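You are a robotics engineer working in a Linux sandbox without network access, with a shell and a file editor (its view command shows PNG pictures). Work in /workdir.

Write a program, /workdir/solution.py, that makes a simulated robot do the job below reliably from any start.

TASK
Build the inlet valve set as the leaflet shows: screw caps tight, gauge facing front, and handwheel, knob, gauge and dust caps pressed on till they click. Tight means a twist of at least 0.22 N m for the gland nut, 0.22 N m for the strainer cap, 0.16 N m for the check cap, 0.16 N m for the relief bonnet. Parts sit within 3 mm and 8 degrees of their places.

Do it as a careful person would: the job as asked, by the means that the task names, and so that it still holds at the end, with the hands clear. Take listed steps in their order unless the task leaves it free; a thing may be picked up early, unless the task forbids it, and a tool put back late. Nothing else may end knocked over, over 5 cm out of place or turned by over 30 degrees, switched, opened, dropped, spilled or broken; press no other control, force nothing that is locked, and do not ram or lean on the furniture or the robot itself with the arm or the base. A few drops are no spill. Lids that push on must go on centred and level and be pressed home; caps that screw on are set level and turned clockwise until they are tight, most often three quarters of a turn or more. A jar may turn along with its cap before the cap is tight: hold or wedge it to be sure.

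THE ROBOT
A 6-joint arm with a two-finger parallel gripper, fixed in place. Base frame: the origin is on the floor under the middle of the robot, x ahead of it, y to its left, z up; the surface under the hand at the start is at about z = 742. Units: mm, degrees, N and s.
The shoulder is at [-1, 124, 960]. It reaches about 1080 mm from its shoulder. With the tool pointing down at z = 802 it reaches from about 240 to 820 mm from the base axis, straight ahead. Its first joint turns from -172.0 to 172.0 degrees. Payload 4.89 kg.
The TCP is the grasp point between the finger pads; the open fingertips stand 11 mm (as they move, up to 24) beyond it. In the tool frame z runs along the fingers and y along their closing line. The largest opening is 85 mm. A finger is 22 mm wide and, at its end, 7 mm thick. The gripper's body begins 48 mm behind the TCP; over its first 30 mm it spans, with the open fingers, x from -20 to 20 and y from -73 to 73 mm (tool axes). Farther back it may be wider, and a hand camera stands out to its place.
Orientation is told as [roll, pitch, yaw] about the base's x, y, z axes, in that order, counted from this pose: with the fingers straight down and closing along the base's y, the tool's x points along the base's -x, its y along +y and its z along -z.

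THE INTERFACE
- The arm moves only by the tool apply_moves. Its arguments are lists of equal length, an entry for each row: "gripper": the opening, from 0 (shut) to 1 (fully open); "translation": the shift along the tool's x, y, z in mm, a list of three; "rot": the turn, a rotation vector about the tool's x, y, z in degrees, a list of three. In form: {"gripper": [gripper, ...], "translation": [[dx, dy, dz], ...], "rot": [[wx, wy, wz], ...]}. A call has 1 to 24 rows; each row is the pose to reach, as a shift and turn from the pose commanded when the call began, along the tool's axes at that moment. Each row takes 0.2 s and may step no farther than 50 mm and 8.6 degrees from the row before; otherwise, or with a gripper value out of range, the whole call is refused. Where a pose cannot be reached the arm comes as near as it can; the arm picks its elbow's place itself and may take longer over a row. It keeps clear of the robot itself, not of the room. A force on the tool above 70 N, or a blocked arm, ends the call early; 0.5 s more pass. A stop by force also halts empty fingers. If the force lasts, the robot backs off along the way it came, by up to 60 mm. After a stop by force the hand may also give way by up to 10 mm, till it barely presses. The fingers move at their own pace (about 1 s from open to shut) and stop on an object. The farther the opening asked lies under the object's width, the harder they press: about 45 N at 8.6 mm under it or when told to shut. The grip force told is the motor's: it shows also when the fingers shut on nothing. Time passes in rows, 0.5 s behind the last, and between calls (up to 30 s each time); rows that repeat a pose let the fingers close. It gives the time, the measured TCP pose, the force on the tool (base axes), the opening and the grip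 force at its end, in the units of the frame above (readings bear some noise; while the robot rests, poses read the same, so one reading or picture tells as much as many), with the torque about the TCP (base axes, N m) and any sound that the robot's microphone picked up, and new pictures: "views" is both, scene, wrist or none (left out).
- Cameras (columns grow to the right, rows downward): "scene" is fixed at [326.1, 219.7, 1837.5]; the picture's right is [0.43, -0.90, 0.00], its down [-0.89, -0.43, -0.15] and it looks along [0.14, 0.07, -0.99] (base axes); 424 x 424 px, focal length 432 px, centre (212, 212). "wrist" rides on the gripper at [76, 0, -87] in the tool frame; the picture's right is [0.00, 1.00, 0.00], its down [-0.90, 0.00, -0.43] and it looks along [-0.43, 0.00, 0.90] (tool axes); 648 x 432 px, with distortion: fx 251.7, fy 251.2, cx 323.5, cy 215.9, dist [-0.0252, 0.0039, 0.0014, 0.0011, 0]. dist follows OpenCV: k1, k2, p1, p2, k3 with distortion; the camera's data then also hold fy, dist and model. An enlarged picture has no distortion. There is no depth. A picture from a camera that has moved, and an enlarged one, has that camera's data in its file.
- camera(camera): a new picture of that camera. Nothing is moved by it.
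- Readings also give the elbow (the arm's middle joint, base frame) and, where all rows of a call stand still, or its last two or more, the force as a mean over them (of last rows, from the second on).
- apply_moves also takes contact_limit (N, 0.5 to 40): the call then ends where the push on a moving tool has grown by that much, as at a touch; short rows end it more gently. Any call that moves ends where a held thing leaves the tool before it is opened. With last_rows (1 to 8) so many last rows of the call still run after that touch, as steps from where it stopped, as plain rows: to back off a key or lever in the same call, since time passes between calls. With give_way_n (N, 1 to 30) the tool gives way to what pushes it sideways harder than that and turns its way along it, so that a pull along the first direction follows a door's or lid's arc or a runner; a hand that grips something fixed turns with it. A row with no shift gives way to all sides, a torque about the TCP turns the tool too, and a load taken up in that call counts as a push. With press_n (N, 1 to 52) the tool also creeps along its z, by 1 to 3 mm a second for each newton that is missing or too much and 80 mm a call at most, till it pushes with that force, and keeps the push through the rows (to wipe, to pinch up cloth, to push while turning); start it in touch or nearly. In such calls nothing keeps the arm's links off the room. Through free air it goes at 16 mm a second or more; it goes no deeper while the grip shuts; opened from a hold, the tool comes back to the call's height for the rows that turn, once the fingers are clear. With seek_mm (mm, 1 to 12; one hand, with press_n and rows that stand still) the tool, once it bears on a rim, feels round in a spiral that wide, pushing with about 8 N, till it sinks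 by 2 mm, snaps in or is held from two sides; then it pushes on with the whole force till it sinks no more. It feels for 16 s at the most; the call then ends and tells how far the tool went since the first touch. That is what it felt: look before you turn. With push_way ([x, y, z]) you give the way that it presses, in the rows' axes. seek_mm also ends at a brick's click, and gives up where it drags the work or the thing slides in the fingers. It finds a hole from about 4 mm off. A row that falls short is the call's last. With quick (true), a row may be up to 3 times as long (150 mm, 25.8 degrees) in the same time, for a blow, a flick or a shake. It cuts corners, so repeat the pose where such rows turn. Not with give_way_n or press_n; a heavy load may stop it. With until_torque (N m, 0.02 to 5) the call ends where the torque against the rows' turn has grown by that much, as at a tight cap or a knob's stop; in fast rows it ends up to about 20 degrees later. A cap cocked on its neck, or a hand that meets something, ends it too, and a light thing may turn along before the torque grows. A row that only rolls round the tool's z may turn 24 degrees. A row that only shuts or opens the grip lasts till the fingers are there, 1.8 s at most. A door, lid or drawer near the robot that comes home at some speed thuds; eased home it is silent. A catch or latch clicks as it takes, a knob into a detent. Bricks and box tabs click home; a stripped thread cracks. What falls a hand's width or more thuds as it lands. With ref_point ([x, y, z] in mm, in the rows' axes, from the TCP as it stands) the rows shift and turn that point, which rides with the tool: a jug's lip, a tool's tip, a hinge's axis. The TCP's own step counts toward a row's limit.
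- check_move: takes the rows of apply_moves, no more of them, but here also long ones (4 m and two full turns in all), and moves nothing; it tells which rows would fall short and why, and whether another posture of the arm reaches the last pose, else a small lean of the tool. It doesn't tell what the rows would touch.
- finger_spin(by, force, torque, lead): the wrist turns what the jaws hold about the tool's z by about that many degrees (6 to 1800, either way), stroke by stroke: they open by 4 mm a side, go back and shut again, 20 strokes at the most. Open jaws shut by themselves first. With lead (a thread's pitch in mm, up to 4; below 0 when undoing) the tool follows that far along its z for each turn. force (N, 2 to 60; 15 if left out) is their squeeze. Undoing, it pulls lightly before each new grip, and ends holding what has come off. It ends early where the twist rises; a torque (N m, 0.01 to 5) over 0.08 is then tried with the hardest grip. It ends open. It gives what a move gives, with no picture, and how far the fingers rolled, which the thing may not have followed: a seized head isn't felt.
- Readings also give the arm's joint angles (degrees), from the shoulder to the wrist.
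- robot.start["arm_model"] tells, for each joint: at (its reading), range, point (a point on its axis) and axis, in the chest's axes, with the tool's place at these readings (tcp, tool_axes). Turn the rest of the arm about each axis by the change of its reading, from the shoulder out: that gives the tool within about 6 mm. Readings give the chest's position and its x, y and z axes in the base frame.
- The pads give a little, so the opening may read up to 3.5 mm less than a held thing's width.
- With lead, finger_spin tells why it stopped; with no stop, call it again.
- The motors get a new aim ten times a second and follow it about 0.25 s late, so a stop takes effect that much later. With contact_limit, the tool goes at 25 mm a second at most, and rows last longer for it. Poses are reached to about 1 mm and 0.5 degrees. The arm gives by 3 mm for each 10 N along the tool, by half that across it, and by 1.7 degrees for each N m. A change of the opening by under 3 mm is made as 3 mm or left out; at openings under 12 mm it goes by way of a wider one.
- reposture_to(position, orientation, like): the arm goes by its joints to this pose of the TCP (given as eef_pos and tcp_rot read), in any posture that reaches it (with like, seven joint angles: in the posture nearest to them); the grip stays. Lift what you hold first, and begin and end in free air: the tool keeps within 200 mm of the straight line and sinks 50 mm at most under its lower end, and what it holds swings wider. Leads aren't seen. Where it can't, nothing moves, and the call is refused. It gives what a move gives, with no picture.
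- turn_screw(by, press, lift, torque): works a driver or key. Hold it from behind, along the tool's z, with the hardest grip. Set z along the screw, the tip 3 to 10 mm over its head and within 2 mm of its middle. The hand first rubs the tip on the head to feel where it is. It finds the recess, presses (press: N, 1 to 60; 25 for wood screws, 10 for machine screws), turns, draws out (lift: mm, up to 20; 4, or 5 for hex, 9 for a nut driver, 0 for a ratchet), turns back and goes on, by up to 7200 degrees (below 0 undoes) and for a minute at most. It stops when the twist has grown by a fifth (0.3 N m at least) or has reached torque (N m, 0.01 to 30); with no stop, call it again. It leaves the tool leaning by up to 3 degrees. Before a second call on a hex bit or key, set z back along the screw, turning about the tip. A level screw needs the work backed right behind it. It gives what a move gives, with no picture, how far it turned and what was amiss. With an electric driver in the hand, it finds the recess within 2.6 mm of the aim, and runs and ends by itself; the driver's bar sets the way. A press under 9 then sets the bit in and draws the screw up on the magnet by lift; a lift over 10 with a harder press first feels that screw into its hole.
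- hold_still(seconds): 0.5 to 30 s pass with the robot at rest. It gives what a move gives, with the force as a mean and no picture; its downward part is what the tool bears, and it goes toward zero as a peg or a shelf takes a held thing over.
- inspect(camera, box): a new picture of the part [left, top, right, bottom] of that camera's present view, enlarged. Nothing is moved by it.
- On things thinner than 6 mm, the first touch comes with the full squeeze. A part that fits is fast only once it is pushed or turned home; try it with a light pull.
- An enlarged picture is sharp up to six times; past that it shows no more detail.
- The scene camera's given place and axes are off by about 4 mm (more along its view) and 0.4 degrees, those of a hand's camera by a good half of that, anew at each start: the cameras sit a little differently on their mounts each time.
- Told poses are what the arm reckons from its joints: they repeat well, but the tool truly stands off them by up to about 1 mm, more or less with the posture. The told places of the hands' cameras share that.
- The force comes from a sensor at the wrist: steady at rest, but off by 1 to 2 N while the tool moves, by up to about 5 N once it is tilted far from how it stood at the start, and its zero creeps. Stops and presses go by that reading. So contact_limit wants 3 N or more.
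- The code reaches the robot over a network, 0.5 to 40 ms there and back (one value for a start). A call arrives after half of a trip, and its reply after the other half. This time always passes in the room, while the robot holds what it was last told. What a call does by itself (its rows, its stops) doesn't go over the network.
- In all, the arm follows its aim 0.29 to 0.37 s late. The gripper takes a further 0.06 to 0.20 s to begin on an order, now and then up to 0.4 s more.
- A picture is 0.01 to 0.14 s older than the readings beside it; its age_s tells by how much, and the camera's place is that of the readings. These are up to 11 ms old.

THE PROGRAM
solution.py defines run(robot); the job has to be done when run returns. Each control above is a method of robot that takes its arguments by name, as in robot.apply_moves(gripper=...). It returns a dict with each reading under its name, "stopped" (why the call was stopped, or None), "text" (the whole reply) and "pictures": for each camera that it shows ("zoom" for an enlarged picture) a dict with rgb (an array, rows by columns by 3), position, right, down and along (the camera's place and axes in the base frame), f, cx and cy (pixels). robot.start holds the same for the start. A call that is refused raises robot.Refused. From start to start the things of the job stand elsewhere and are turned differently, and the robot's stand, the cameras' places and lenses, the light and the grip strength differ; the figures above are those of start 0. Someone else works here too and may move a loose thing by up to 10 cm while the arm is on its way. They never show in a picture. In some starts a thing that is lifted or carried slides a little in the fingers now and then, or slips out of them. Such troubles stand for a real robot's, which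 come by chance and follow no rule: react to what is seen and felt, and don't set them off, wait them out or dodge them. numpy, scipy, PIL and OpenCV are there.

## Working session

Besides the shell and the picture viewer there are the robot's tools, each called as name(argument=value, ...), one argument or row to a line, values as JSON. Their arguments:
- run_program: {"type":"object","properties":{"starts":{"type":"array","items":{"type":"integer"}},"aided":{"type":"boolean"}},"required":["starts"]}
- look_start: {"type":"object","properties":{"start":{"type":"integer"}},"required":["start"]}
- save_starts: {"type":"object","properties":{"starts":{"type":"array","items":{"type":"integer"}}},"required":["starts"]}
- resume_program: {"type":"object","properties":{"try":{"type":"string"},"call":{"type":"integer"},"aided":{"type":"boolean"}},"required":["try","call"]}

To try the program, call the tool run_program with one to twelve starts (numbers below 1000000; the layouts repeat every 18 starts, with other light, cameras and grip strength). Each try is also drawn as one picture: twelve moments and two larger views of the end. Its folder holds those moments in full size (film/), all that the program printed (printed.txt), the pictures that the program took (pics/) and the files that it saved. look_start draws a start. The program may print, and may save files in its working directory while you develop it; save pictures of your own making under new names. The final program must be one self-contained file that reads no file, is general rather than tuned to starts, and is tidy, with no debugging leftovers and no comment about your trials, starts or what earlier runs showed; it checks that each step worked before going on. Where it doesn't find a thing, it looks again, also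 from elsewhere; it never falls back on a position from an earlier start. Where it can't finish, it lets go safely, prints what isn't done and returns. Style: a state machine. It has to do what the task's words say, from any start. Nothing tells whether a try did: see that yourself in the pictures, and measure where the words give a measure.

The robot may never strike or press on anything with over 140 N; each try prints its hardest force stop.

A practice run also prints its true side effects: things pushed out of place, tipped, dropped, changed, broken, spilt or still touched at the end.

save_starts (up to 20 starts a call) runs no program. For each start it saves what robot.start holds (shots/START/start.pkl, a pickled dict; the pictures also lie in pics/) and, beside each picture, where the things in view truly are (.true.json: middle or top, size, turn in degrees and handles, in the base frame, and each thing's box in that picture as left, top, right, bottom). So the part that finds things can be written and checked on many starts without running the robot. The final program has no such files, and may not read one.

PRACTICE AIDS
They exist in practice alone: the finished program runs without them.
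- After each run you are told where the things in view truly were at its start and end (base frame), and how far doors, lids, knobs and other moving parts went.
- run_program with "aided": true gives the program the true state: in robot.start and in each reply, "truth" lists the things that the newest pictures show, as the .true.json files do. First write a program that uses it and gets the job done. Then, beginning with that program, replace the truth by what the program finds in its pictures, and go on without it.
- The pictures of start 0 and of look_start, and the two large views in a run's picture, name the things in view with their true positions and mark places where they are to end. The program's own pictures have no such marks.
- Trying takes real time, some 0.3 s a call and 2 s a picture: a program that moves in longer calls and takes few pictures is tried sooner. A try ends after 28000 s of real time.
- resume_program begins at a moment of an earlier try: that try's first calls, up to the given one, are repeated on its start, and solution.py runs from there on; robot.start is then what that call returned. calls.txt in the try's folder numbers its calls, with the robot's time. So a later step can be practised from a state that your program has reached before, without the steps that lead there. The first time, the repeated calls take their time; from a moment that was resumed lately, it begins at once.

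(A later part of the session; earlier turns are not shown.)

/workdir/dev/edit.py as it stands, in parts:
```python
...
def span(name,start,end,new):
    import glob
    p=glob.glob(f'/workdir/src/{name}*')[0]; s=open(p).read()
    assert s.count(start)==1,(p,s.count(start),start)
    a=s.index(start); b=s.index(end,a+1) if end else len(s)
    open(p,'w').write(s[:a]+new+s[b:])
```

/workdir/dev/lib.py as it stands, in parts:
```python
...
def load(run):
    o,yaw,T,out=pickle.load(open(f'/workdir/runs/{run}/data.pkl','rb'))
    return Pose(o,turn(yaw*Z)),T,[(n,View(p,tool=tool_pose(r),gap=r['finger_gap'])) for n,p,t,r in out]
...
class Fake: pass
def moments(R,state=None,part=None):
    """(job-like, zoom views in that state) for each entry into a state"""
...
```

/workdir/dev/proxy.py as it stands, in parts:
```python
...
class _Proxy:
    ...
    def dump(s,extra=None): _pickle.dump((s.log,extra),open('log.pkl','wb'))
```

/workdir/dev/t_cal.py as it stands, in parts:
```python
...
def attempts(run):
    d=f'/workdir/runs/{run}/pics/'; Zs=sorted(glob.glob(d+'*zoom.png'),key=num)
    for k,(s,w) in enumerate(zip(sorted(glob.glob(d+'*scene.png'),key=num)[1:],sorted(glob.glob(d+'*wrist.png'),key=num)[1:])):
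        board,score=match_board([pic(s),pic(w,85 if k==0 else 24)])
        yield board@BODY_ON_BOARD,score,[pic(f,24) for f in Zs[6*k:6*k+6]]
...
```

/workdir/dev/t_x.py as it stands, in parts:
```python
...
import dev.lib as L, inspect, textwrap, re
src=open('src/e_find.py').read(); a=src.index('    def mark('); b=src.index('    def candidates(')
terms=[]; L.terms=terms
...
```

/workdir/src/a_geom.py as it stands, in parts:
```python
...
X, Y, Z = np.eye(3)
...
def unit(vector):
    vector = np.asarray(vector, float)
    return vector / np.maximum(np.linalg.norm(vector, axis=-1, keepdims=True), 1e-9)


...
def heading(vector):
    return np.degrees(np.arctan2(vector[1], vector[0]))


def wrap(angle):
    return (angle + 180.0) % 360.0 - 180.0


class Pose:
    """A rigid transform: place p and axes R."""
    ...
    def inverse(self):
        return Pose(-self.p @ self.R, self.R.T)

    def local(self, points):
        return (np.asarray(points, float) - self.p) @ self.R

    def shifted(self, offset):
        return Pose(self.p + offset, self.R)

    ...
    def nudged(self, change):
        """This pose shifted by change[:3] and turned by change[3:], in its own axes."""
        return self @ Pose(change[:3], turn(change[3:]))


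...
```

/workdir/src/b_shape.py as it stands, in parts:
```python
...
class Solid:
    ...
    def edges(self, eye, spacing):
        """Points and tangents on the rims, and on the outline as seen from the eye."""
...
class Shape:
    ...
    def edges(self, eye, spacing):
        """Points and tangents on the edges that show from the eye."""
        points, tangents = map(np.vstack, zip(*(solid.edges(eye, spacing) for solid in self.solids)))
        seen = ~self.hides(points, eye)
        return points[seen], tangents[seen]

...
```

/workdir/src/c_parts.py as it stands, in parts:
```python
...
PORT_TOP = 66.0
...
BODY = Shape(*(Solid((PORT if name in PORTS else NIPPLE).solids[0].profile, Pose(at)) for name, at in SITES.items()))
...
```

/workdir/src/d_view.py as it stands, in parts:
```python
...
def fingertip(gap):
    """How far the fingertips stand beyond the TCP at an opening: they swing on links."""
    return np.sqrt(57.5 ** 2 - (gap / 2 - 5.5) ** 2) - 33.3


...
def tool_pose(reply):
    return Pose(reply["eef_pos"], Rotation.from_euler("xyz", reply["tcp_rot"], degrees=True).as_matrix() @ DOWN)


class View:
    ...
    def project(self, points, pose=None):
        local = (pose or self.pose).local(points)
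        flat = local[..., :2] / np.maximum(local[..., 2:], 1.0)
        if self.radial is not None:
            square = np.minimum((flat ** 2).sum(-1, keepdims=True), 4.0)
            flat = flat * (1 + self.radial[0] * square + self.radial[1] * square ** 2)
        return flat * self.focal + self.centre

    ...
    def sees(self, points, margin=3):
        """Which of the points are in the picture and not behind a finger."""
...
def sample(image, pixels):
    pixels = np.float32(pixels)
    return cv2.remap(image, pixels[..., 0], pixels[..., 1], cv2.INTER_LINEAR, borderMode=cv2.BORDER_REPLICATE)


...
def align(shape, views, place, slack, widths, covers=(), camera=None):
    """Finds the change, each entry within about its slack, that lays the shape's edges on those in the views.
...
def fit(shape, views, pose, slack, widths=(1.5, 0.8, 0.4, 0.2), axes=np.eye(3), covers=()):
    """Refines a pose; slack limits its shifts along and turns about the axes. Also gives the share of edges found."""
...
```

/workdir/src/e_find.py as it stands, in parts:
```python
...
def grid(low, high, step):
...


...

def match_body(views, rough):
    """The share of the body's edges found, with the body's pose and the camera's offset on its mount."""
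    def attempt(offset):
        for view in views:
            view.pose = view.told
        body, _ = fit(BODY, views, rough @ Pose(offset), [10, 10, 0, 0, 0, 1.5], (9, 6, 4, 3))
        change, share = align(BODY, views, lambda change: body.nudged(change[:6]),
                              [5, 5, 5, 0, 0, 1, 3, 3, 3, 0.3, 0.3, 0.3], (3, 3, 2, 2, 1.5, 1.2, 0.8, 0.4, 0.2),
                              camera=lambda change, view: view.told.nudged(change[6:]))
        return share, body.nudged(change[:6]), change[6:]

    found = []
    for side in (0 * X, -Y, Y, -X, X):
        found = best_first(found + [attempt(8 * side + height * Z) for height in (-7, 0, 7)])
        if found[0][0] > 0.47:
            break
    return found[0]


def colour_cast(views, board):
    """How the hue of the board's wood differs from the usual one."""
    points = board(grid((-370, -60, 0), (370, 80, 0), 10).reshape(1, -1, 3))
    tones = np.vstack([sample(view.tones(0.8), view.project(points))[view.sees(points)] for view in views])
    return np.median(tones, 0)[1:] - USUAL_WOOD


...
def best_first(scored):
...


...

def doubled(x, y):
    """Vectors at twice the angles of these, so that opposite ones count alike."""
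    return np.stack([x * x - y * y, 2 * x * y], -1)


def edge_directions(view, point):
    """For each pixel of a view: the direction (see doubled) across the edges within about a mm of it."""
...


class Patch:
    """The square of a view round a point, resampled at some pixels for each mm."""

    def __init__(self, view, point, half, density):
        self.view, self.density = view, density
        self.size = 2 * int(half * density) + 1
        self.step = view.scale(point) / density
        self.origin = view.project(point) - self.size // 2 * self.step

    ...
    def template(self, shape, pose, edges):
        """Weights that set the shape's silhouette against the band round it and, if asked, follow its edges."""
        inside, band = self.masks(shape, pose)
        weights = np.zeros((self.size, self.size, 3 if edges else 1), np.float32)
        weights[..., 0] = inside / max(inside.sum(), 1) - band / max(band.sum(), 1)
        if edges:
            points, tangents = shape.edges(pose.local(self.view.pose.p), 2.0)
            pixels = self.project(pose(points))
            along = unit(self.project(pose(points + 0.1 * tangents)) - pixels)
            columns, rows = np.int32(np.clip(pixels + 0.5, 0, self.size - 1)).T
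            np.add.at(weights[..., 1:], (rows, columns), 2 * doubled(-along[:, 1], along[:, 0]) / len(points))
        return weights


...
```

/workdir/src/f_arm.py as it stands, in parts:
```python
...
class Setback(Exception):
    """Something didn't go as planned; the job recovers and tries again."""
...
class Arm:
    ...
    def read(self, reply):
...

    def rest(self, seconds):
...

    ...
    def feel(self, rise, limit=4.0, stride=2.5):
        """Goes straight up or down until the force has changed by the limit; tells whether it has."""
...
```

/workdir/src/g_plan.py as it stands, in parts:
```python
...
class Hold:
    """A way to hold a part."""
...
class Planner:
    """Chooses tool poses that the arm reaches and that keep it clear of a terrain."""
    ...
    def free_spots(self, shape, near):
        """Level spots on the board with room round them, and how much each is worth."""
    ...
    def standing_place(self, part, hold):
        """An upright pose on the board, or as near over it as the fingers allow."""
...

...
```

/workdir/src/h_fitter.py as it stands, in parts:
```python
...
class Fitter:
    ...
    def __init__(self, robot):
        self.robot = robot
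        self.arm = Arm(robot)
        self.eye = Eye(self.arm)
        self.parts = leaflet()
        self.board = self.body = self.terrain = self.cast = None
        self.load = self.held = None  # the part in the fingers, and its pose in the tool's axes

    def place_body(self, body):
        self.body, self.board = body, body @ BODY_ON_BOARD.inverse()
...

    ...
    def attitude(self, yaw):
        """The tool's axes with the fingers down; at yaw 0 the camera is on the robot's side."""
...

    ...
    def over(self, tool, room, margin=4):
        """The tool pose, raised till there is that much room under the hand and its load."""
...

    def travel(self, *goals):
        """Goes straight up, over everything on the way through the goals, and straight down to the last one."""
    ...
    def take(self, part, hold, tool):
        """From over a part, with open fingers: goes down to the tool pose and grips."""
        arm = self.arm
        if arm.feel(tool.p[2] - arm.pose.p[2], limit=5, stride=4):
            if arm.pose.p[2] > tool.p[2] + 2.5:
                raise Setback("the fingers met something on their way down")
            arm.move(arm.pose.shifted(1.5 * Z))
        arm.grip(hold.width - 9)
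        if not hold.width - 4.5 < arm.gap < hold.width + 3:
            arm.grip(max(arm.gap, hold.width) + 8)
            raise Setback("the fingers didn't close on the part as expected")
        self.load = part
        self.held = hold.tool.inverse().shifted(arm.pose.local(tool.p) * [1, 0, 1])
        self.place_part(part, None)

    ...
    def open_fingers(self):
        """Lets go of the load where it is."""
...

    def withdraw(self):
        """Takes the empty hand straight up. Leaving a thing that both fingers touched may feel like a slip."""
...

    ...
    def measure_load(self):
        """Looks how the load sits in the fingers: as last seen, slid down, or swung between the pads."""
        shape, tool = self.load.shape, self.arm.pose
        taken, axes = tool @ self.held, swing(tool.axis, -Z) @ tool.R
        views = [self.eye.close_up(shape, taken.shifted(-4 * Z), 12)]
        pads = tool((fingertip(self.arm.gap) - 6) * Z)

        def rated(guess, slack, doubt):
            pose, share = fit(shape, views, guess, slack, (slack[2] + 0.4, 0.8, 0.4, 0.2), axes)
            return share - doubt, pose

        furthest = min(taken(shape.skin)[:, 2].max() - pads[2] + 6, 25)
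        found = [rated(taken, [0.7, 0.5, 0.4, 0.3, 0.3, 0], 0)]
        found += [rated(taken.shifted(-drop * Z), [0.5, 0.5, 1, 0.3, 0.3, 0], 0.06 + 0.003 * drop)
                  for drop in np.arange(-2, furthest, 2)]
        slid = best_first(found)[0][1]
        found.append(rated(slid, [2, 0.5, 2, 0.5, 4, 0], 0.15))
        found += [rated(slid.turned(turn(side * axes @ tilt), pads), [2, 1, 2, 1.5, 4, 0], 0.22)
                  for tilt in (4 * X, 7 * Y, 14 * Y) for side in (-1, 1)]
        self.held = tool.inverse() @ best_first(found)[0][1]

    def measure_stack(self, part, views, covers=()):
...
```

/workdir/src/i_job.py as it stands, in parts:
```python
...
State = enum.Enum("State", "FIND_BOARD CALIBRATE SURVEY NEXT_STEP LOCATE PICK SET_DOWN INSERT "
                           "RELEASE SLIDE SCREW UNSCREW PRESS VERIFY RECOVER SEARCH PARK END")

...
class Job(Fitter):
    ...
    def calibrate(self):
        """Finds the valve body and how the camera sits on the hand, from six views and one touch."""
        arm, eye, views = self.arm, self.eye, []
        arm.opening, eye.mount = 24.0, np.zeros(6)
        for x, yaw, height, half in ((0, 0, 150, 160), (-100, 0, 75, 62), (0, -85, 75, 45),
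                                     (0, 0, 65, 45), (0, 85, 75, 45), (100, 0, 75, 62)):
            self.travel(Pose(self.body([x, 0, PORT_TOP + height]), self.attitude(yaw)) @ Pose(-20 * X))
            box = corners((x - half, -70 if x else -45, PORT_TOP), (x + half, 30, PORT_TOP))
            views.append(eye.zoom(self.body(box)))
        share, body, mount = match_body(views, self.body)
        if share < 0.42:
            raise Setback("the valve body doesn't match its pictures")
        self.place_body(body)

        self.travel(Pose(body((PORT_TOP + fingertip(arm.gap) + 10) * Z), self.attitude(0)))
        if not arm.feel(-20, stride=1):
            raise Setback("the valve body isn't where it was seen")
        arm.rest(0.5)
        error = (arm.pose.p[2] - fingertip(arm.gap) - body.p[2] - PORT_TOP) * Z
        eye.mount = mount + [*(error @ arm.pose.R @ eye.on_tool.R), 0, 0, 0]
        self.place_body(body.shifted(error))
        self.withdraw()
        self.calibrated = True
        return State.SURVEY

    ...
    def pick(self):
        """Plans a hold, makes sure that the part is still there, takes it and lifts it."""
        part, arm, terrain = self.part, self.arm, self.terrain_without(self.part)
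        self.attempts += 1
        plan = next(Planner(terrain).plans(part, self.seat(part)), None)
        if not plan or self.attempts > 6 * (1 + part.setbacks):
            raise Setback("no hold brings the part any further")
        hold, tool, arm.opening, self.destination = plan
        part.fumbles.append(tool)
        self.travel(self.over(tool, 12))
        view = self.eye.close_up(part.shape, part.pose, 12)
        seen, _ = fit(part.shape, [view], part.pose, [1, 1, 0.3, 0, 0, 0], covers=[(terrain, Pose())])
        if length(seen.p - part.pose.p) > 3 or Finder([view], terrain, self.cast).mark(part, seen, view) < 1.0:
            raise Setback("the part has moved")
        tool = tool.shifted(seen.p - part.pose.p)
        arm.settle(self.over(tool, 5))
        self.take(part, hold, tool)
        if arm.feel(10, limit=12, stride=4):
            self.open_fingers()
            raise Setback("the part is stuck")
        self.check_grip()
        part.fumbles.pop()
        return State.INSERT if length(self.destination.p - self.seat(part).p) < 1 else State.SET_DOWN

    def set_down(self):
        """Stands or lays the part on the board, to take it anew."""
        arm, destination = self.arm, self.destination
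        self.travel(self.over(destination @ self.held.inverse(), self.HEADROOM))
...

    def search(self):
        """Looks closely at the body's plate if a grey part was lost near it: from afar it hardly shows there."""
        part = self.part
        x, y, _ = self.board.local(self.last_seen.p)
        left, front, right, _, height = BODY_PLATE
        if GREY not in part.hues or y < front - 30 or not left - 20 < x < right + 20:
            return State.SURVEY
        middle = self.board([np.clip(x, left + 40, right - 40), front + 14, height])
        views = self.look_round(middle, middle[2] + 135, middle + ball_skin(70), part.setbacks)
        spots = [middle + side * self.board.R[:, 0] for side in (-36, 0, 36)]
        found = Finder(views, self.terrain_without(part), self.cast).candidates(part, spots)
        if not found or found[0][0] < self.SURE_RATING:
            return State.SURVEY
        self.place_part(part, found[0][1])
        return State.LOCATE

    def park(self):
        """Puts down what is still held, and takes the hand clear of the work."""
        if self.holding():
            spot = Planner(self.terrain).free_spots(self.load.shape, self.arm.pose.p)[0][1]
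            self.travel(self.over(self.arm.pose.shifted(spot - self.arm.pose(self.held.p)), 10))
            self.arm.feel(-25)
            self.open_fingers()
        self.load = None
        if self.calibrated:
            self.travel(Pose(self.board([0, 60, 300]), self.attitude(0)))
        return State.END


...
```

View /tmp/v/y.png

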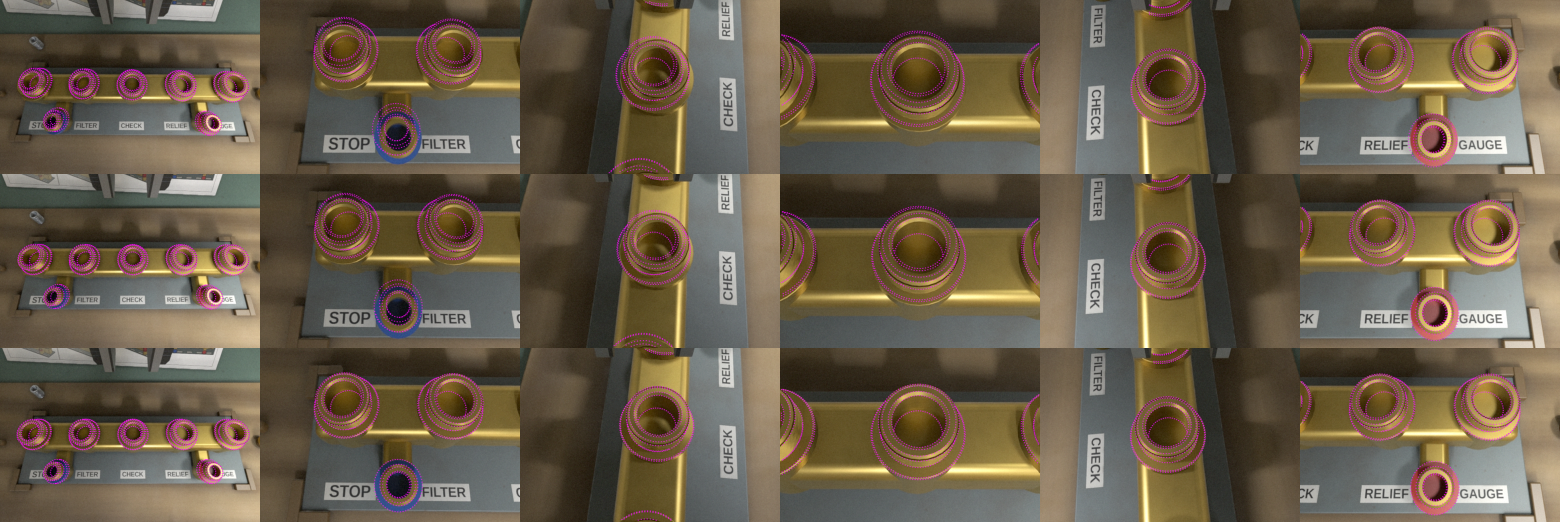

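```bash
cd /workdir && cat > dev/t_cal0.py <<'EOF'
from dev.t_cal import *
import os
from multiprocessing import Pool
cv2.setNumThreads(1)
def one(run):
    out=[]
    for rough,score,V in attempts(run):
        t=time.time(); share,body,mount=match_body(V,rough)
        print(run,'%.2f share %.3f'%(score,share),'d',np.round(rough.local(body.p),1),'%.1f'%wrap(heading(body.R[:,0])-heading(rough.R[:,0])),mount,'%.0fs'%(time.time()-t),flush=True)
        out.append((share,(body.p,body.R),mount,(rough.p,rough.R)))
    return run,out
runs=sorted(os.path.basename(d) for a in('021','022','024','025') for d in glob.glob('runs/'+a+'*'))
pickle.dump(dict(Pool(2).map(one,runs,1)),open('dev/cal_ref.pkl','wb'))
EOF
./py dev/t_cal0.py
```

```text
021_start109 0.91 share 0.535 d [ 1.5 -0.4 -4.5] -0.1 [-0.69 -2.59  0.21 -0.07  0.2  -0.09] 6s
021_start108 0.89 share 0.520 d [-5.6 -3.1  3.9] -0.5 [-1.11 -0.64 -1.49 -0.15 -0.12  0.03] 7s
021_start114 0.91 share 0.579 d [ 9.4 -8.7 -0.5] -0.4 [ 3.04 -2.27  3.19  0.19  0.05 -0.22] 6s
021_start111 0.88 share 0.579 d [ 4.9 -2.7  0.9] -0.8 [ 2.55  2.68 -3.21 -0.41  0.03  0.14] 6s
021_start117 0.90 share 0.621 d [-3.4 -6.1 10.1] 0.7 [ 0.5  -1.11  0.95  0.05  0.07  0.01] 7s
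021_start115 0.89 share 0.552 d [ 13.8 -10.6  -4.3] -0.3 [-0.69 -4.36  4.11 -0.19  0.12 -0.02] 12s
021_start118 0.88 share 0.525 d [-2.8 -5.7  6.5] -0.4 [ 2.74 -1.06 -0.7   0.14  0.03  0.14] 6s
021_start124 0.88 share 0.620 d [-2.6 -2.8  7.1] 0.2 [-0.64 -1.47  3.6   0.1   0.18 -0.09] 6s
022_start200 0.87 share 0.556 d [-3.3 -2.6  5.9] 0.2 [-1.55 -1.28  5.29  0.04 -0.03 -0.11] 6s
022_start202 0.87 share 0.564 d [ 4.  -7.  -1.4] 0.8 [ 3.49  2.94 -4.23 -0.18  0.09 -0.15] 8s
022_start203 0.87 share 0.598 d [-4.   1.2  6.9] 0.1 [ 3.7   4.71 -0.46 -0.01 -0.41 -0.02] 8s
022_start206 0.87 share 0.550 d [ 0.3 -1.1  1.6] -0.1 [-1.55  1.96 -2.25 -0.3   0.35  0.03] 8s
022_start209 0.90 share 0.564 d [ 1.2 -0.6  5.9] -0.4 [ 1.43  0.3  -2.22  0.18 -0.06  0.1 ] 8s
022_start210 0.91 share 0.634 d [ 2.7 -6.  -2.9] -0.2 [ 0.48 -1.14 -5.35  0.11 -0.13 -0.17] 8s
022_start211 0.90 share 0.511 d [-5.2 -2.5  7.2] 0.3 [ 1.1   0.52 -0.51  0.22  0.04  0.19] 7s
022_start212 0.89 share 0.592 d [ 9.6  7.9 -6.6] -0.3 [ 0.61 -3.27  1.54 -0.01  0.06 -0.1 ] 8s
024_start1 0.90 share 0.579 d [-6.1  5.9 -0.8] -0.3 [-2.09  3.24 -1.95  0.15 -0.15  0.17] 8s
024_start15 0.88 share 0.616 d [3.6 6.9 7.2] -0.7 [ 0.99  0.57 -0.44  0.1   0.15  0.1 ] 8s
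024_start16 0.91 share 0.546 d [-8.6  4.6  4.3] -0.2 [-0.44  1.82 -1.13 -0.    0.    0.  ] 8s
024_start17 0.87 share 0.533 d [-4.9 -6.9  4.8] 0.2 [-1.16 -1.58 -3.2  -0.1   0.27  0.08] 8s
024_start7 0.91 share 0.563 d [3.  0.7 7.5] -0.3 [-0.2   0.41  0.23  0.06 -0.01  0.01] 8s
024_start9 0.90 share 0.582 d [2.6 2.3 3.7] 0.2 [ 1.07  1.82 -2.1  -0.19 -0.01 -0.12] 8s
025_start1008 0.91 share 0.622 d [ 5.  -3.9 -1.3] -0.0 [ 1.38 -4.25  3.02 -0.13 -0.03  0.14] 8s
025_start1010 0.86 share 0.578 d [ 1.8 -3.5 10.7] 0.1 [-1.15  0.94 -2.48 -0.01  0.23  0.02] 7s
025_start1011 0.89 share 0.538 d [-6.5 -0.5 -0.2] -0.4 [ 0.17 -3.2  -4.77  0.05  0.01  0.06] 8s
025_start1012 0.87 share 0.600 d [-8.   2.1  8.1] 0.3 [-1.27  1.33  6.69 -0.11 -0.08 -0.2 ] 8s
025_start1013 0.90 share 0.580 d [ 2.7 -6.6  0.6] -0.3 [-1.62 -3.74  3.38 -0.03 -0.08  0.17] 8s
025_start1009 0.90 share 0.334 d [ 3.9 -5.7  8.2] -1.7 [-1.02 -0.56  0.04 -0.3   0.19  0.87] 38s
025_start1023 0.87 share 0.626 d [  2.2 -13.7   7.8] 0.8 [ 0.4   0.43  6.66 -0.24  0.01 -0.16] 16s
025_start1025 0.89 share 0.620 d [ 6.6  3.5 -1.8] 0.3 [ 1.09  0.93 -2.9   0.34 -0.26 -0.18] 9s
025_start1009 0.91 share 0.390 d [ 3.8 -6.3  8.5] -1.2 [ 0.48 -2.22 -0.23 -0.88 -0.14  0.88] 40s
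025_start1009 0.91 share 0.544 d [ 2.9 -7.   7.5] -0.3 [1.05 0.87 2.16 0.07 0.01 0.19] 16s
```

```bash
cd /workdir && cat > dev/t_cal1.py <<'EOF'
from dev.t_cal import *
from multiprocessing import Pool
cv2.setNumThreads(1)
REF=pickle.load(open('dev/cal_ref.pkl','rb'))
def attempt(views,rough,s1,w1,s2,w2):
    for view in views: view.pose=view.told
    body,_=fit(BODY,views,rough,s1,w1)
    change,share=align(BODY,views,lambda c:body.nudged(c[:6]),s2,w2,camera=lambda c,v:v.told.nudged(c[6:]))
    return share,body.nudged(change[:6]),change[6:]
S2=[5,5,5,0,0,1,3,3,3,.3,.3,.3]; W2=(3,3,2,2,1.5,1.2,.8,.4,.2)
VAR=dict(A=([10,10,0,0,0,1.5],(9,6,4,3),S2,W2),
 B=([10,10,0,0,0,0],(9,6,4,3),S2,W2),
 C=([10,10,0,0,0,0],(9,6,4,3),[5,5,5,0,0,.4,3,3,3,.2,.2,.2],W2),
 D=([10,10,0,0,0,0],(9,6,4,3),S2,(2,2,1.5,1.5,1.2,1.2,.8,.4,.2)),
 E=([10,10,0,0,0,0],(6,4,3,2),S2,(2,2,1.5,1.5,1.2,1.2,.8,.4,.2)),
 F=([10,10,0,0,0,0],(4,3,2,2),S2,(2,1.5,1.5,1.2,1.2,.8,.8,.4,.2)),
 )
def one(run):
    out=[]
    for rough,score,V in attempts(run):
        r={k:[attempt(V,rough@Pose(h*Z),*VAR[k])[0] for h in(-7,0,7)] for k in sys.argv[1]}
        print('%-14s'%run,' | '.join(k+' '+' '.join('%2.0f'%(100*x) for x in v) for k,v in r.items()),flush=True); out.append(r)
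    return out
R=sum(Pool(2).map(one,list(REF),1),[])
for k in sys.argv[1]: a=np.array([r[k] for r in R]); print(k,(a>.49).mean(),(a>.49).any(1).mean(),((a>.4)&(a<=.49)).mean())
EOF
timeout 575 ./py dev/t_cal1.py ABCD
```

```text
021_start109   A 53 53 53 | B 54 53 53 | C 53 53 53 | D 54 53 53
021_start108   A 52 52 52 | B 52 52 52 | C 52 52 52 | D 52 52 52
021_start111   A 58 58 58 | B 58 58 58 | C 58 58 58 | D 58 58 58
021_start114   A 58 58 58 | B 58 58 58 | C 58 58 58 | D 58 58 58
021_start115   A 32 26 24 | B 46 27 25 | C 46 28 25 | D 27 24 24
021_start117   A 30 62 62 | B 30 62 62 | C 30 62 62 | D 29 55 62
021_start118   A 28 46 52 | B 45 52 52 | C 35 52 52 | D 26 46 46
021_start124   A 62 62 62 | B 62 62 62 | C 62 62 62 | D 62 62 62
022_start200   A 56 56 56 | B 56 56 56 | C 56 56 56 | D 56 56 56
022_start202   A 56 56 56 | B 56 56 56 | C 56 56 56 | D 56 56 56
022_start203   A 60 60 60 | B 60 60 60 | C 60 60 60 | D 60 60 51
022_start206   A 55 55 55 | B 55 55 55 | C 55 55 55 | D 55 55 55
022_start209   A 56 56 56 | B 56 56 56 | C 56 56 56 | D 56 56 56
022_start210   A 63 63 63 | B 63 63 63 | C 63 63 63 | D 63 63 63
022_start211   A 51 51 51 | B 51 51 51 | C 51 51 51 | D 51 51 51
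022_start212   A 59 59 59 | B 59 59 59 | C 59 59 59 | D 59 59 59
024_start1     A 58 58 58 | B 58 58 58 | C 58 58 58 | D 58 58 58
024_start15    A 62 62 62 | B 62 62 62 | C 62 62 62 | D 62 62 62
024_start16    A 54 55 55 | B 55 55 55 | C 55 55 55 | D 55 55 55
024_start17    A 53 53 53 | B 53 53 53 | C 53 53 53 | D 47 47 53
024_start7     A 56 56 56 | B 56 56 56 | C 56 56 56 | D 56 56 56
024_start9     A 58 58 58 | B 58 58 58 | C 58 58 58 | D 58 58 58
025_start1008  A 62 62 62 | B 62 62 62 | C 62 62 62 | D 62 62 62
025_start1009  A 27 26 26 | B 26 26 26 | C 26 26 26 | D 27 27 27
025_start1010  A 29 58 58 | B 30 58 58 | C 30 58 58 | D 29 58 58
025_start1009  A 27 26 26 | B 27 26 26 | C 27 26 27 | D 26 27 27
025_start1011  A 54 54 54 | B 54 54 54 | C 54 54 54 | D 47 47 54
025_start1009  A 27 25 26 | B 26 26 26 | C 26 26 27 | D 27 26 26
025_start1012  A 30 60 60 | B 30 60 60 | C 30 60 60 | D 27 60 60
025_start1013  A 58 58 58 | B 58 58 58 | C 58 58 58 | D 50 58 58
025_start1023  A 29 34 40 | B 30 63 63 | C 30 63 63 | D 29 32 63
025_start1025  A 62 62 62 | B 62 62 62 | C 62 62 62 | D 62 62 62
A 0.7916666666666666 0.84375 0.020833333333333332
B 0.8229166666666666 0.875 0.020833333333333332
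C 0.8229166666666666 0.875 0.010416666666666666
D 0.75 0.84375 0.0625
```

```bash
cd /workdir && cat > dev/t_cal2.py <<'EOF'
from dev.t_cal import *
from multiprocessing import Pool
cv2.setNumThreads(1)
REF=pickle.load(open('dev/cal_ref.pkl','rb'))
S2=[5,5,5,0,0,1,3,3,3,.3,.3,.3]; W2=(3,3,2,2,1.5,1.2,.8,.4,.2)
def second(views,body,w2):
    change,share=align(BODY,views,lambda c:body.nudged(c[:6]),S2,w2,camera=lambda c,v:v.told.nudged(c[6:]))
    return share
def scan(views,rough):
    shifts=grid((-24,-24,-15),(24,24,15),1.5)[:,:,::2].reshape(-1,3); out=[]
    for view in views:
        view.pose=view.told
        points,tangents=BODY.edges(rough.local(view.pose.p),5.0); points,tangents=rough(points),tangents@rough.R.T
        seen=view.sees(points); points,tangents=points[seen],tangents[seen]
        along=unit(view.project(points+.1*tangents)-view.project(points))
        f=sample(edge_directions(view,rough(PORT_TOP*Z)),view.project(points+shifts[:,None]))
        out.append((f*doubled(-along[:,1],along[:,0])).sum(2).mean(1))
    return shifts,np.array(out)
def one(run):
    out=[]; true=Pose(*REF[run][-1][1])
    for rough,score,V in attempts(run):
        t=time.time(); sh,S=scan(V,rough); t=time.time()-t; b=rough.shifted(sh[S.sum(0).argmax()])
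        r=[second(V,b,W2),second(V,b,(5,4)+W2)]
        print('%-14s'%run,'%.1fs'%t,np.round(true.local(b.p)),np.round(r,2),' '.join('%s'%np.int32(np.round(true.local(rough.p+sh[s.argmax()]))) for s in S),flush=True); out.append(r)
    return out
R=np.array(sum(Pool(2).map(one,list(REF),1),[])); print((R>.49).mean(0))
EOF
timeout 575 ./py dev/t_cal2.py
```

```text
021_start108   3.8s [-1.  1. -1.] [0.52 0.52] [-1  1 -1] [-1  1  2] [ 1  1 -1] [-1  1 -1] [-1 -1 -1] [-1  1 -4]
021_start109   3.9s [-1.  2.  2.] [0.54 0.53] [ 0  3 -1] [ 0  3 -1] [2 0 2] [ 0  3 -1] [-2  0  2] [-1  2  2]
021_start111   3.4s [ 2. -1. -7.] [0.58 0.58] [ 2 -3 -7] [ 2 -1 -4] [-2 -3 -4] [ 2 -3 -4] [ 3  3 -4] [ 2 -3 -7]
021_start114   3.5s [2. 1. 3.] [0.58 0.58] [2 1 3] [2 1 6] [ 2 -3  3] [4 2 3] [-2  3  3] [2 1 3]
021_start115   3.3s [0. 1. 7.] [0.55 0.55] [0 1 4] [-1  2  7] [2 1 4] [-1  2  4] [-1  0  7] [0 1 4]
021_start117   3.3s [1. 0. 2.] [0.62 0.62] [1 0 2] [ 0 -1  2] [ 0 -1  2] [1 0 2] [-2  1 -1] [ 1  2 -1]
021_start124   3.4s [-1. -0.  5.] [0.62 0.62] [0 1 2] [-1  0  5] [0 1 2] [0 1 2] [-1  0  2] [0 1 2]
021_start118   3.9s [ 3.  1. -0.] [0.52 0.52] [3 1 0] [3 1 3] [ 1 -3  3] [3 1 0] [-1  3  0] [3 1 0]
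022_start200   3.3s [-2. -1.  6.] [0.56 0.56] [-2 -1  6] [-2 -1  3] [-1  2  6] [-2 -1  6] [ 1 -1  6] [-2 -1  6]
022_start202   3.2s [ 4. -0. -8.] [0.56 0.56] [ 5 -1 -8] [ 4 -3 -5] [-1 -4 -5] [ 4  0 -8] [ 1  3 -8] [ 4  0 -5]
022_start203   3.0s [ 3. -4. -1.] [0.6 0.6] [ 2 -3 -4] [ 3 -4 -4] [-3 -3 -7] [ 3 -4 -1] [ 3  2 -4] [ 3 -4 -1]
022_start206   3.1s [-0. -1. -5.] [0.55 0.55] [ 1 -2 -5] [ 0 -1 -5] [-2  1 -2] [ 0 -1 -5] [ 2 -1 -2] [-1 -2 -2]
022_start210   3.2s [ 0.  4. -6.] [0.63 0.63] [ 0  4 -6] [ 0  4 -6] [ 5  0 -6] [ 0  4 -6] [-4  0 -6] [ 0  4 -6]
022_start209   3.4s [1. 0. 0.] [0.56 0.56] [ 2  1 -3] [ 1  2 -3] [ 2 -1 -3] [ 1  2 -3] [0 2 0] [ 1  0 -3]
022_start211   3.4s [ 0.  0. -1.] [0.51 0.51] [ 2  1 -1] [ 2 -1 -1] [ 0 -1  2] [ 1  1 -4] [-1  1 -1] [ 1  1 -1]
022_start212   3.4s [1. 1. 4.] [0.59 0.59] [1 2 1] [0 3 1] [ 3 -1  1] [0 3 1] [-2  1  4] [1 1 4]
024_start1     3.0s [-2. -2. -2.] [0.58 0.58] [-2 -2 -2] [-3 -1 -5] [-3  3 -2] [-2 -2 -2] [ 1 -2 -2] [-2 -2 -5]
024_start15    3.3s [ 1. -1. -1.] [0.62 0.62] [ 2  0 -1] [ 1  2 -1] [ 0 -2  2] [ 2  0 -1] [1 2 2] [ 2 -2 -1]
024_start16    3.1s [-1. -1. -4.] [0.55 0.55] [-1 -1 -1] [-1 -1 -1] [-2  0 -1] [-1 -1 -4] [ 1 -1 -1] [-1 -1 -4]
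024_start17    2.9s [-0.  1.  1.] [0.53 0.53] [ 1  2 -2] [-1  3 -5] [1 0 1] [-1  3 -5] [-1  0  1] [-1  3 -5]
024_start7     3.6s [ 0.  0. -2.] [0.56 0.56] [ 0  0 -2] [0 0 1] [ 0  0 -2] [ 0  0 -2] [ 0  0 -2] [-1 -1 -2]
024_start9     3.4s [ 0. -1. -4.] [0.58 0.58] [ 2 -2 -4] [ 2 -2 -4] [ 0 -1 -7] [ 0 -1 -4] [ 1  0 -4] [ 0 -1 -4]
025_start1008  3.1s [1. 2. 4.] [0.62 0.62] [1 2 4] [1 2 4] [ 2 -1  4] [1 2 4] [-1  1  4] [1 2 4]
025_start1009  2.8s [ 0. -1. -2.] [0.54 0.54] [ 2 -2  1] [ 1  0 -2] [-2 -1  1] [ 2 -2  1] [2 1 1] [ 2 -2  1]
025_start1010  3.7s [ 0. -0. -2.] [0.58 0.58] [ 0  0 -2] [-1  0 -2] [ 0  0 -2] [-1  0 -5] [ 0  0 -2] [-1  0 -2]
025_start1009  3.6s [ 0. -1. -2.] [0.56 0.56] [ 2 -2  1] [ 0 -1  1] [-2 -1  1] [ 2 -2  1] [2 1 4] [ 2 -2  1]
025_start1011  3.4s [ 0.  5. -3.] [0.54 0.54] [ 0  5 -3] [ 0  5 -3] [4 0 0] [ 0  5 -3] [-6  1 -6] [ 0  4 -3]
025_start1009  3.2s [ 0. -1. -2.] [0.55 0.55] [ 2 -2  1] [ 0 -1  1] [-2 -1  1] [ 2 -2  1] [2 1 1] [ 2 -2  1]
025_start1013  3.1s [-1.  2.  5.] [0.58 0.58] [-1  2  5] [-2  3  2] [1 2 5] [-1  2  5] [-2 -2  5] [-2  1  5]
025_start1012  3.2s [-1. -5.  4.] [0.6 0.6] [-1 -5  4] [-1 -5  4] [-4  1  4] [-1 -5  7] [ 5 -2  7] [-1 -5  7]
025_start1023  3.6s [-0. -3.  4.] [0.63 0.63] [ 0 -3  4] [ 0 -5  7] [-4 -1  7] [ 0 -3  4] [3 0 4] [ 1 -2  4]
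025_start1025  3.5s [-0.  1. -1.] [0.62 0.62] [ 0  1 -4] [ 0  1 -4] [ 0 -1 -1] [ 0  1 -4] [-1  0 -1] [ 0  1 -1]
[1. 1.]
```

```bash
cd /workdir && cat > /tmp/e3.py <<'EOF'
from dev.edit import *
s=open('src/e_find.py').read()
a=s.index('def doubled'); b=s.index('class Patch'); blockt=s[a:b]; s=s[:a]+s[b:]; open('src/e_find.py','w').write(s)
span('e_find','def match_body','def colour_cast',blockt+'''def edge_normals(view, points, tangents):
    """The directions (see doubled) across some edges, as a view shows them."""
    along = unit(view.project(points + 0.1 * tangents) - view.project(points))
    return doubled(-along[:, 1], along[:, 0])


def scan_for_body(view, rough):
    """The rough pose of the body, shifted to where its edges lie best along those of a view."""
    shifts = grid((-24, -24, -15), (24, 24, 15), 1.5)[:, :, ::2].reshape(-1, 3)
    points, tangents = BODY.edges(rough.local(view.pose.p), 5.0)
    points, tangents = rough(points), tangents @ rough.R.T
    wanted = edge_normals(view, points, tangents) * view.sees(points)[:, None]
    found = sample(edge_directions(view, rough(PORT_TOP * Z)), view.project(points + shifts[:, None]))
    return rough.shifted(shifts[np.tensordot(found, wanted).argmax()])


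def match_body(views, rough):
    """The share of the body's edges found, with the body's pose and the camera's offset on its mount."""
    def attempt(body):
        change, share = align(BODY, views, lambda change: body.nudged(change[:6]),
                              [5, 5, 5, 0, 0, 1, 3, 3, 3, 0.3, 0.3, 0.3], (3, 3, 2, 2, 1.5, 1.2, 0.8, 0.4, 0.2),
                              camera=lambda change, view: view.told.nudged(change[6:]))
        return share, body.nudged(change[:6]), change[6:]

    return best_first(map(attempt, [scan_for_body(view, rough) for view in views]))[0]


''')
sub('e_find','''            pixels = self.project(pose(points))
            along = unit(self.project(pose(points + 0.1 * tangents)) - pixels)
            columns, rows = np.int32(np.clip(pixels + 0.5, 0, self.size - 1)).T
            np.add.at(weights[..., 1:], (rows, columns), 2 * doubled(-along[:, 1], along[:, 0]) / len(points))
''','''            columns, rows = np.int32(np.clip(self.project(pose(points)) + 0.5, 0, self.size - 1)).T
            normals = edge_normals(self.view, pose(points), tangents @ pose.R.T)
            np.add.at(weights[..., 1:], (rows, columns), 2 * normals / len(points))
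''')
EOF
./py /tmp/e3.py; cat > dev/t_cal3.py <<'EOF'
from dev.t_cal import *
from multiprocessing import Pool
cv2.setNumThreads(1)
REF=pickle.load(open('dev/cal_ref.pkl','rb'))
def one(run):
    s0,true,m0,_=REF[run][-1]; true=Pose(*true)
    for rough,score,V in attempts(run):
        t=time.time(); s,b,m=match_body(V,rough)
        print('%-14s'%run,'%.0fs %.3f %.3f'%(time.time()-t,s0,s),true.local(b.p),'%.2f'%wrap(heading(b.R[:,0])-heading(true.R[:,0])),m-m0,flush=True)
Pool(2).map(one,list(REF),1)
EOF
timeout 575 ./py dev/t_cal3.py
```

```text
021_start108   14s 0.520 0.520 [-0.    0.   -0.26] 0.00 [-0.   -0.11  0.24  0.   -0.    0.  ]
021_start109   14s 0.535 0.535 [0.   0.   0.24] 0.00 [-0.    0.1  -0.21 -0.    0.   -0.  ]
021_start114   14s 0.579 0.579 [ 0.   -0.01  2.44] 0.00 [-0.01  1.07 -2.19  0.01  0.   -0.  ]
021_start111   15s 0.579 0.578 [-0.   -0.01 -2.44] -0.00 [ 0.01 -1.06  2.2   0.   -0.   -0.  ]
021_start117   15s 0.621 0.621 [-0.   -0.    1.15] 0.00 [-0.    0.49 -1.03 -0.    0.    0.  ]
021_start115   16s 0.552 0.552 [-0.   -0.    1.83] 0.00 [-0.02  0.79 -1.66  0.    0.01 -0.  ]
021_start118   15s 0.525 0.525 [ 0.    0.   -0.25] 0.00 [ 0.   -0.11  0.23  0.   -0.   -0.  ]
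021_start124   14s 0.620 0.619 [ 0.   -0.    1.96] 0.00 [ 0.01  0.83 -1.77 -0.   -0.   -0.  ]
022_start202   13s 0.564 0.563 [ 0.    0.   -3.26] -0.00 [ 0.01 -1.41  2.94 -0.   -0.01 -0.  ]
022_start200   13s 0.556 0.556 [-0.    0.    4.98] 0.00 [ 0.    2.12 -4.5  -0.   -0.   -0.  ]
022_start206   13s 0.550 0.550 [ 0.   -0.   -1.81] -0.00 [ 0.   -0.78  1.63  0.   -0.   -0.  ]
022_start203   13s 0.598 0.598 [-0.    0.   -0.25] -0.00 [ 0.   -0.11  0.23  0.   -0.    0.  ]
022_start210   12s 0.634 0.632 [ 0.01  0.   -3.81] 0.00 [ 0.01 -1.65  3.44 -0.   -0.    0.  ]
022_start209   13s 0.564 0.564 [-0.   -0.   -0.24] -0.00 [ 0.   -0.1   0.21  0.   -0.    0.  ]
022_start211   12s 0.511 0.511 [-0.    0.   -0.26] 0.00 [ 0.   -0.11  0.23 -0.   -0.   -0.  ]
022_start212   12s 0.592 0.592 [-0.   -0.    0.23] 0.00 [-0.    0.1  -0.21 -0.    0.    0.  ]
024_start15    12s 0.616 0.617 [-0.    0.   -0.26] 0.00 [-0.   -0.11  0.23  0.    0.   -0.  ]
024_start1     12s 0.579 0.579 [-0.01  0.   -2.43] -0.00 [-0.   -1.05  2.2  -0.    0.    0.  ]
024_start16    11s 0.546 0.545 [-0.    0.   -1.04] 0.00 [ 0.   -0.45  0.94 -0.    0.    0.  ]
024_start17    11s 0.533 0.533 [-0.   -0.   -0.24] 0.00 [ 0.   -0.11  0.22 -0.   -0.   -0.  ]
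024_start9     11s 0.582 0.582 [-0.    0.   -1.69] -0.00 [-0.01 -0.71  1.53  0.    0.    0.  ]
024_start7     11s 0.563 0.563 [-0.   -0.   -0.25] 0.00 [-0.   -0.11  0.23  0.    0.   -0.  ]
025_start1008  12s 0.622 0.622 [-0.   -0.01  2.55] -0.00 [-0.01  1.1  -2.29  0.    0.    0.  ]
025_start1009  12s 0.544 0.537 [0.   0.08 3.55] 0.02 [ 0.02  1.23 -3.24 -0.07 -0.01  0.  ]
025_start1010  12s 0.578 0.578 [-0.  -0.   0.5] 0.00 [ 0.    0.21 -0.45 -0.   -0.    0.  ]
025_start1009  12s 0.544 0.561 [-0.04 -0.02  1.82] 0.11 [-0.08  0.58 -1.77 -0.05  0.05 -0.09]
025_start1009  11s 0.544 0.552 [-0.01 -0.01  2.41] 0.00 [ 0.04  0.94 -2.1  -0.03 -0.02  0.02]
025_start1011  12s 0.538 0.538 [ 0.    0.   -1.78] -0.00 [ 0.   -0.76  1.61  0.   -0.   -0.  ]
025_start1013  11s 0.580 0.578 [ 0.   -0.01  3.11] -0.00 [-0.    1.3  -2.81 -0.01  0.    0.  ]
025_start1012  12s 0.600 0.599 [ 0.01 -0.01  3.01] 0.00 [ 0.01  1.28 -2.71 -0.   -0.    0.  ]
025_start1023  11s 0.626 0.625 [ 0.  -0.   2.8] -0.00 [ 0.02  1.22 -2.52  0.   -0.01 -0.  ]
025_start1025  11s 0.620 0.620 [-0.    0.   -3.24] 0.00 [ 0.01 -1.43  2.92 -0.01 -0.   -0.  ]
```

```bash
cd /workdir && cat > dev/t_load2.py <<'EOF'
from dev.t_cal import *
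import os, dev.lib as L, collections
best=[]; ob=L.best_first
def nb(x):
    o=ob(x); best.append(o[0][0]); return o
L.best_first=nb
D=collections.defaultdict(list)
for run in sorted(os.path.basename(d) for a in sys.argv[1:] for d in glob.glob('/workdir/runs/'+a+'*')):
    R=Run(run)
    for j in moments(R):
        if j.state not in('INSERT','SET_DOWN') or not j.ns: continue
        r=R.by[j.ns[0]][3]; tool=tool_pose(r)
        j.arm=Fake(); j.arm.pose=tool; j.arm.gap=r['finger_gap']; j.eye=Fake(); v=R.view(j.ns[0],j.mount); j.eye.close_up=lambda *a:v
        held=j.held; j.measure_load(); D[j.part.name].append(best[-1])
        if j.part.name=='red dust cap' and j.state=='INSERT':
            D['gap'].append(r['finger_gap']/100)
            v.rgb=cv2.resize(cv2.imread('runs/025_start1012/pics/808_zoom.png')[...,::-1],tuple(v.size)); v.blurred={}; j.held=held; j.measure_load(); D['bad'].append(best[-1])
for k,v in D.items(): print('%-16s'%k,' '.join('%.0f'%(100*x) for x in sorted(v)))
EOF
./py dev/t_load2.py 021 022
```

```text
seat bush        56 57 57 57 58 58 58 59 59 59 60 60 61 64 64 65
strainer basket  67 69 71 71 72 74 74 75 78 80 80 81 82 83 84 84
check poppet     51 52 52 53 55 56 56 56 56 58 58 59 60 61 62 63 63
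relief piston    47 49 57 57 58 58 61 61 61 62 62 62 62 63 63 64 64 65 65 66 66 67 71
tap spindle      37 37 46 50 51 52 57 59 61 62 62 63 63 63 64 65 65 66 68
filter seal      34 38 39 40 40 42 44 44 44 44 45 46 47 48 49 50
gauge seal       41 42 43 46 46 47 47 47 47 47 48 48 49 49 50 52
check spring     23 25 26 27 28 28 29 30 32 34 34 35 36 37 37 37
relief spring    35 39 40 41 41 42 43 43 44 46 47 48 48 48 50 51 52 52 53 62
spring collar    51 53 53 53 55 55 56 57 57 57 58 58 58 58 58 58 59 62
gland nut        49 52 59 61 62 63 64 64 64 65 65 65 66 67 67 69 70
strainer cap     54 56 56 56 56 58 58 59 59 59 60 61 62 62 62 63
check cap        52 54 55 58 58 59 59 59 59 59 60 60 60 61 62 64
relief bonnet    33 38 39 40 41 42 42 44 45 46 47 48 49 49 50 51 52 52 52 52 53 53 54 54 55 55 56 56 56 57 57 57 59 60 60 61 61 62 63
handwheel        47 50 51 52 53 53 55 55 56 56 56 56 57 57 59 60
test knob        61 67 69 69 70 71 72 72 73 74 75 76 76 77 77 78
pressure gauge   47 48 51 51 51 53 53 54 55 56 56 57 58 59 59 60
blue dust cap    59 59 60 60 60 61 61 62 62 62 64 65 65 66 67 68
red dust cap     56 57 60 60 61 61 61 61 61 62 62 62 63 64 65 65
gap              26 26 26 26 26 26 26 26 26 26 26 26 26 26 26 26
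bad              13 13 14 14 14 14 16 16 16 17 17 17 18 18 18 20
```

```bash
cd /workdir && cat > /tmp/e4.py <<'EOF'
from dev.edit import *
sub('h_fitter',
'''        self.load = self.held = None  # the part in the fingers, and its pose in the tool's axes
''','''        self.load = self.held = None  # the part in the fingers, and its pose in the tool's axes
        self.trusted = False  # whether the present hold is worth another try after a setback
''',
'''        self.load = part
        self.held = hold''','''        self.load, self.trusted = part, True
        self.held = hold''',
'''        self.held = tool.inverse() @ best_first(found)[0][1]
''','''        share, pose = best_first(found)[0]
        if share < (0.15 if shape.patterned else 0.26):
            self.trusted = False
            raise Setback("the part doesn't sit in the fingers as it was taken")
        self.held = tool.inverse() @ pose
''')
sub('i_job',
'''"RELEASE SLIDE SCREW UNSCREW PRESS VERIFY RECOVER SEARCH PARK END")''',
'''"RELEASE SLIDE SCREW UNSCREW PRESS VERIFY RECOVER PUT_ASIDE SEARCH PARK END")''',
'''fingertip(arm.gap) + 10) * Z), self.attitude(0)))
        if not arm.feel(-20, stride=1):''','''fingertip(arm.gap) + 16) * Z), self.attitude(0)))
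        if not arm.feel(-32, stride=1):''',
'''        else:
            return State.INSERT
        self.withdraw()
        return State.VERIFY if at_site else State.SEARCH
''','''        else:
            again, self.trusted = self.trusted, False
            return State.INSERT if again else State.PUT_ASIDE
        self.withdraw()
        return State.VERIFY if at_site else State.SEARCH

    def put_aside(self):
        """Lets the part down on a free spot of the board, however it sits in the fingers."""
        arm = self.arm
        spots = Planner(self.terrain).free_spots(self.load.shape, arm.pose.p)
        tools = [self.over(arm.pose.shifted(spot - arm.pose(self.held.p)), self.HEADROOM) for _, spot in spots]
        tool = next(filter(reachable, tools), None)
        if tool is None:
            raise Setback("there is no place to put the part")
        self.travel(tool)
        arm.feel(-self.HEADROOM - 25)
        self.open_fingers()
        self.withdraw()
        self.checked = None
        return State.LOCATE
''',
'''            spot = Planner(self.terrain).free_spots(self.load.shape, self.arm.pose.p)[0][1]
            self.travel(self.over(self.arm.pose.shifted(spot - self.arm.pose(self.held.p)), 10))
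            self.arm.feel(-25)
            self.open_fingers()
''','''            self.put_aside()
''')
EOF
./py /tmp/e4.py; cat dev/hook_drop.py dev/proxy.py
```

```text
import os as _os
_S={}
def _HOOK(job,st):
    arm=job.arm; part=job.part
    if not _S:
        k=int(abs(job.robot.start['pictures']['scene']['position'][0])*10+abs(job.robot.start['eef_pos'][1])*10); rng=np.random.default_rng(k+1)
        _S['todo']={job.parts[i].name:rng.choice(['site','lane','near','front']) for i in rng.choice(19,4,replace=False)}; log('EXP',_S)
        _S['un']=k%2==0
        old=job.carry_to_body
        def carry(goal):
            mode=_S['todo'].pop(job.part.name,None)
            if not mode: return old(goal)
            old(goal.shifted(-{'site':0,'near':25,'lane':85,'front':50}[mode]*job.board.R[:,1]))
            o=arm.opening; arm.grip(arm.gap+8); arm.grip(o); raise Slip('EXP dropped at '+mode)
        job.carry_to_body=carry
    if st is State.NEXT_STEP and part.name=='check cap' and _S['un']: _S['un']=False; return State.UNSCREW
    if st is State.RECOVER and part.setbacks>4: print('EXP GIVE UP',part.name); raise _Halt


import pickle as _pickle, time as _time
class _Proxy:
    def __init__(s,robot):
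        s._r=robot; s.start=robot.start; s.Refused=robot.Refused; s.n=0; s.log=[]; s.truth={}; s.verbose=False; s.frame=Pose()
        s._note(robot.start); s.last=robot.start
    def _note(s,o):
        names={t['name'] for t in o.get('truth') or []}
        for n in names: s.truth[n]=[t for t in o['truth'] if t['name']==n]
    def __getattr__(s,name):
        def call(**kw):
            s.n+=1
            o=getattr(s._r,name)(**kw); s._note(o)
            if 'eef_pos' in o: s.last=o
            opts={k:v for k,v in kw.items() if k not in('gripper','translation','rot')}
            s.log.append((s.n,name,opts,{k:v for k,v in {**s.last,**o}.items() if k!='pictures'}))
            if s.verbose and 'eef_pos' in o:
                std=('time','eef_pos','tcp_rot','ft_force','ft_torque','finger_gap','grasp_force','joint angles','elbow','chest position','chest axes','text','pictures','truth',"joints allow a turn about the tool's z of")
                print('   #',s.n,name[:5],opts or '',np.round(s.frame.local(o['eef_pos']),1).tolist(),o['tcp_rot'][2],'F',o['ft_force'],'Tz',o['ft_torque'][2],'gap',o['finger_gap'],o['grasp_force'],{k:(v[:150] if isinstance(v,str) else v) for k,v in o.items() if k not in std and v is not None and k!='mean force' and not k.startswith('stopped in')} or '')
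            return o
        return call
    def dump(s,extra=None): _pickle.dump((s.log,extra),open('log.pkl','wb'))
```

```bash
cd /workdir && cat > /tmp/e5.py <<'EOF'
from dev.edit import *
span('i_job','    def put_aside','    def search','''    def put_aside(self):
        """Lets the part down on a free spot of the board, however it sits in the fingers."""
        arm, hold = self.arm, Hold(self.held.inverse(), self.arm.gap)
        place = Planner(self.terrain).standing_place(replace(self.load, pose=arm.pose @ self.held), hold)
        if place is None:
            raise Setback("there is no room to put the part down")
        tool = place @ hold.tool
        self.travel(self.over(tool, self.HEADROOM))
        arm.feel(tool.p[2] - arm.aim.p[2] - 20, stride=2)
        self.open_fingers()
        self.withdraw()
        self.checked = None
        return State.LOCATE

''')
EOF
./py /tmp/e5.py
cat > /tmp/c.py <<'EOF'
from dev.lib import *
s,(p,R),m,_=pickle.load(open('dev/cal_ref.pkl','rb'))['025_start1012'][0]
R0=Run('022_start202'); j=next(moments(R0,'INSERT','red dust cap'))
print(p,m,j.body.p)
open('dev/hook_v.py','w').write(f'''
_S={{}}
def _HOOK(job,st):
    if _S: return
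    _S[0]=1; arm=job.arm; new=Pose({p.tolist()},{R.tolist()}); T=new@job.body.inverse()
    arm.rest(.5); arm.aim=arm.pose; job.eye.mount=np.array({m.tolist()})
    for p in job.parts: p.pose=p.pose and T@p.pose
    job.destination=T@job.destination; job.place_body(new); job.robot.frame=new
''')
EOF
./py /tmp/c.py; ./build resume=022_start202:INSERT:"red dust cap" hook=dev/hook_v.py; grep -h "board middle" -o runs/022_start202/* 2>/dev/null | head -1
```

```text
[715.18 403.39 758.1 ] [-1.27  1.33  6.69 -0.11 -0.08 -0.2 ] [715.21 402.88 744.26]
call 607
```

```bash
cd /workdir && python3 - <<'EOF'
s=open('dev/hook_v.py').read()
s=s.replace("; T=new@",".shifted(3.2*Z); T=new@").replace("    for p in job.parts:","    job.eye.mount=job.eye.mount+[*(3.2*Z@arm.pose.R@job.eye.on_tool.R),0,0,0]\n    for p in job.parts:")
open('dev/hook_v.py','w').write(s)
EOF
./build resume=022_start202:INSERT:"red dust cap" hook=dev/hook_v.py
```

```text
call 607
```

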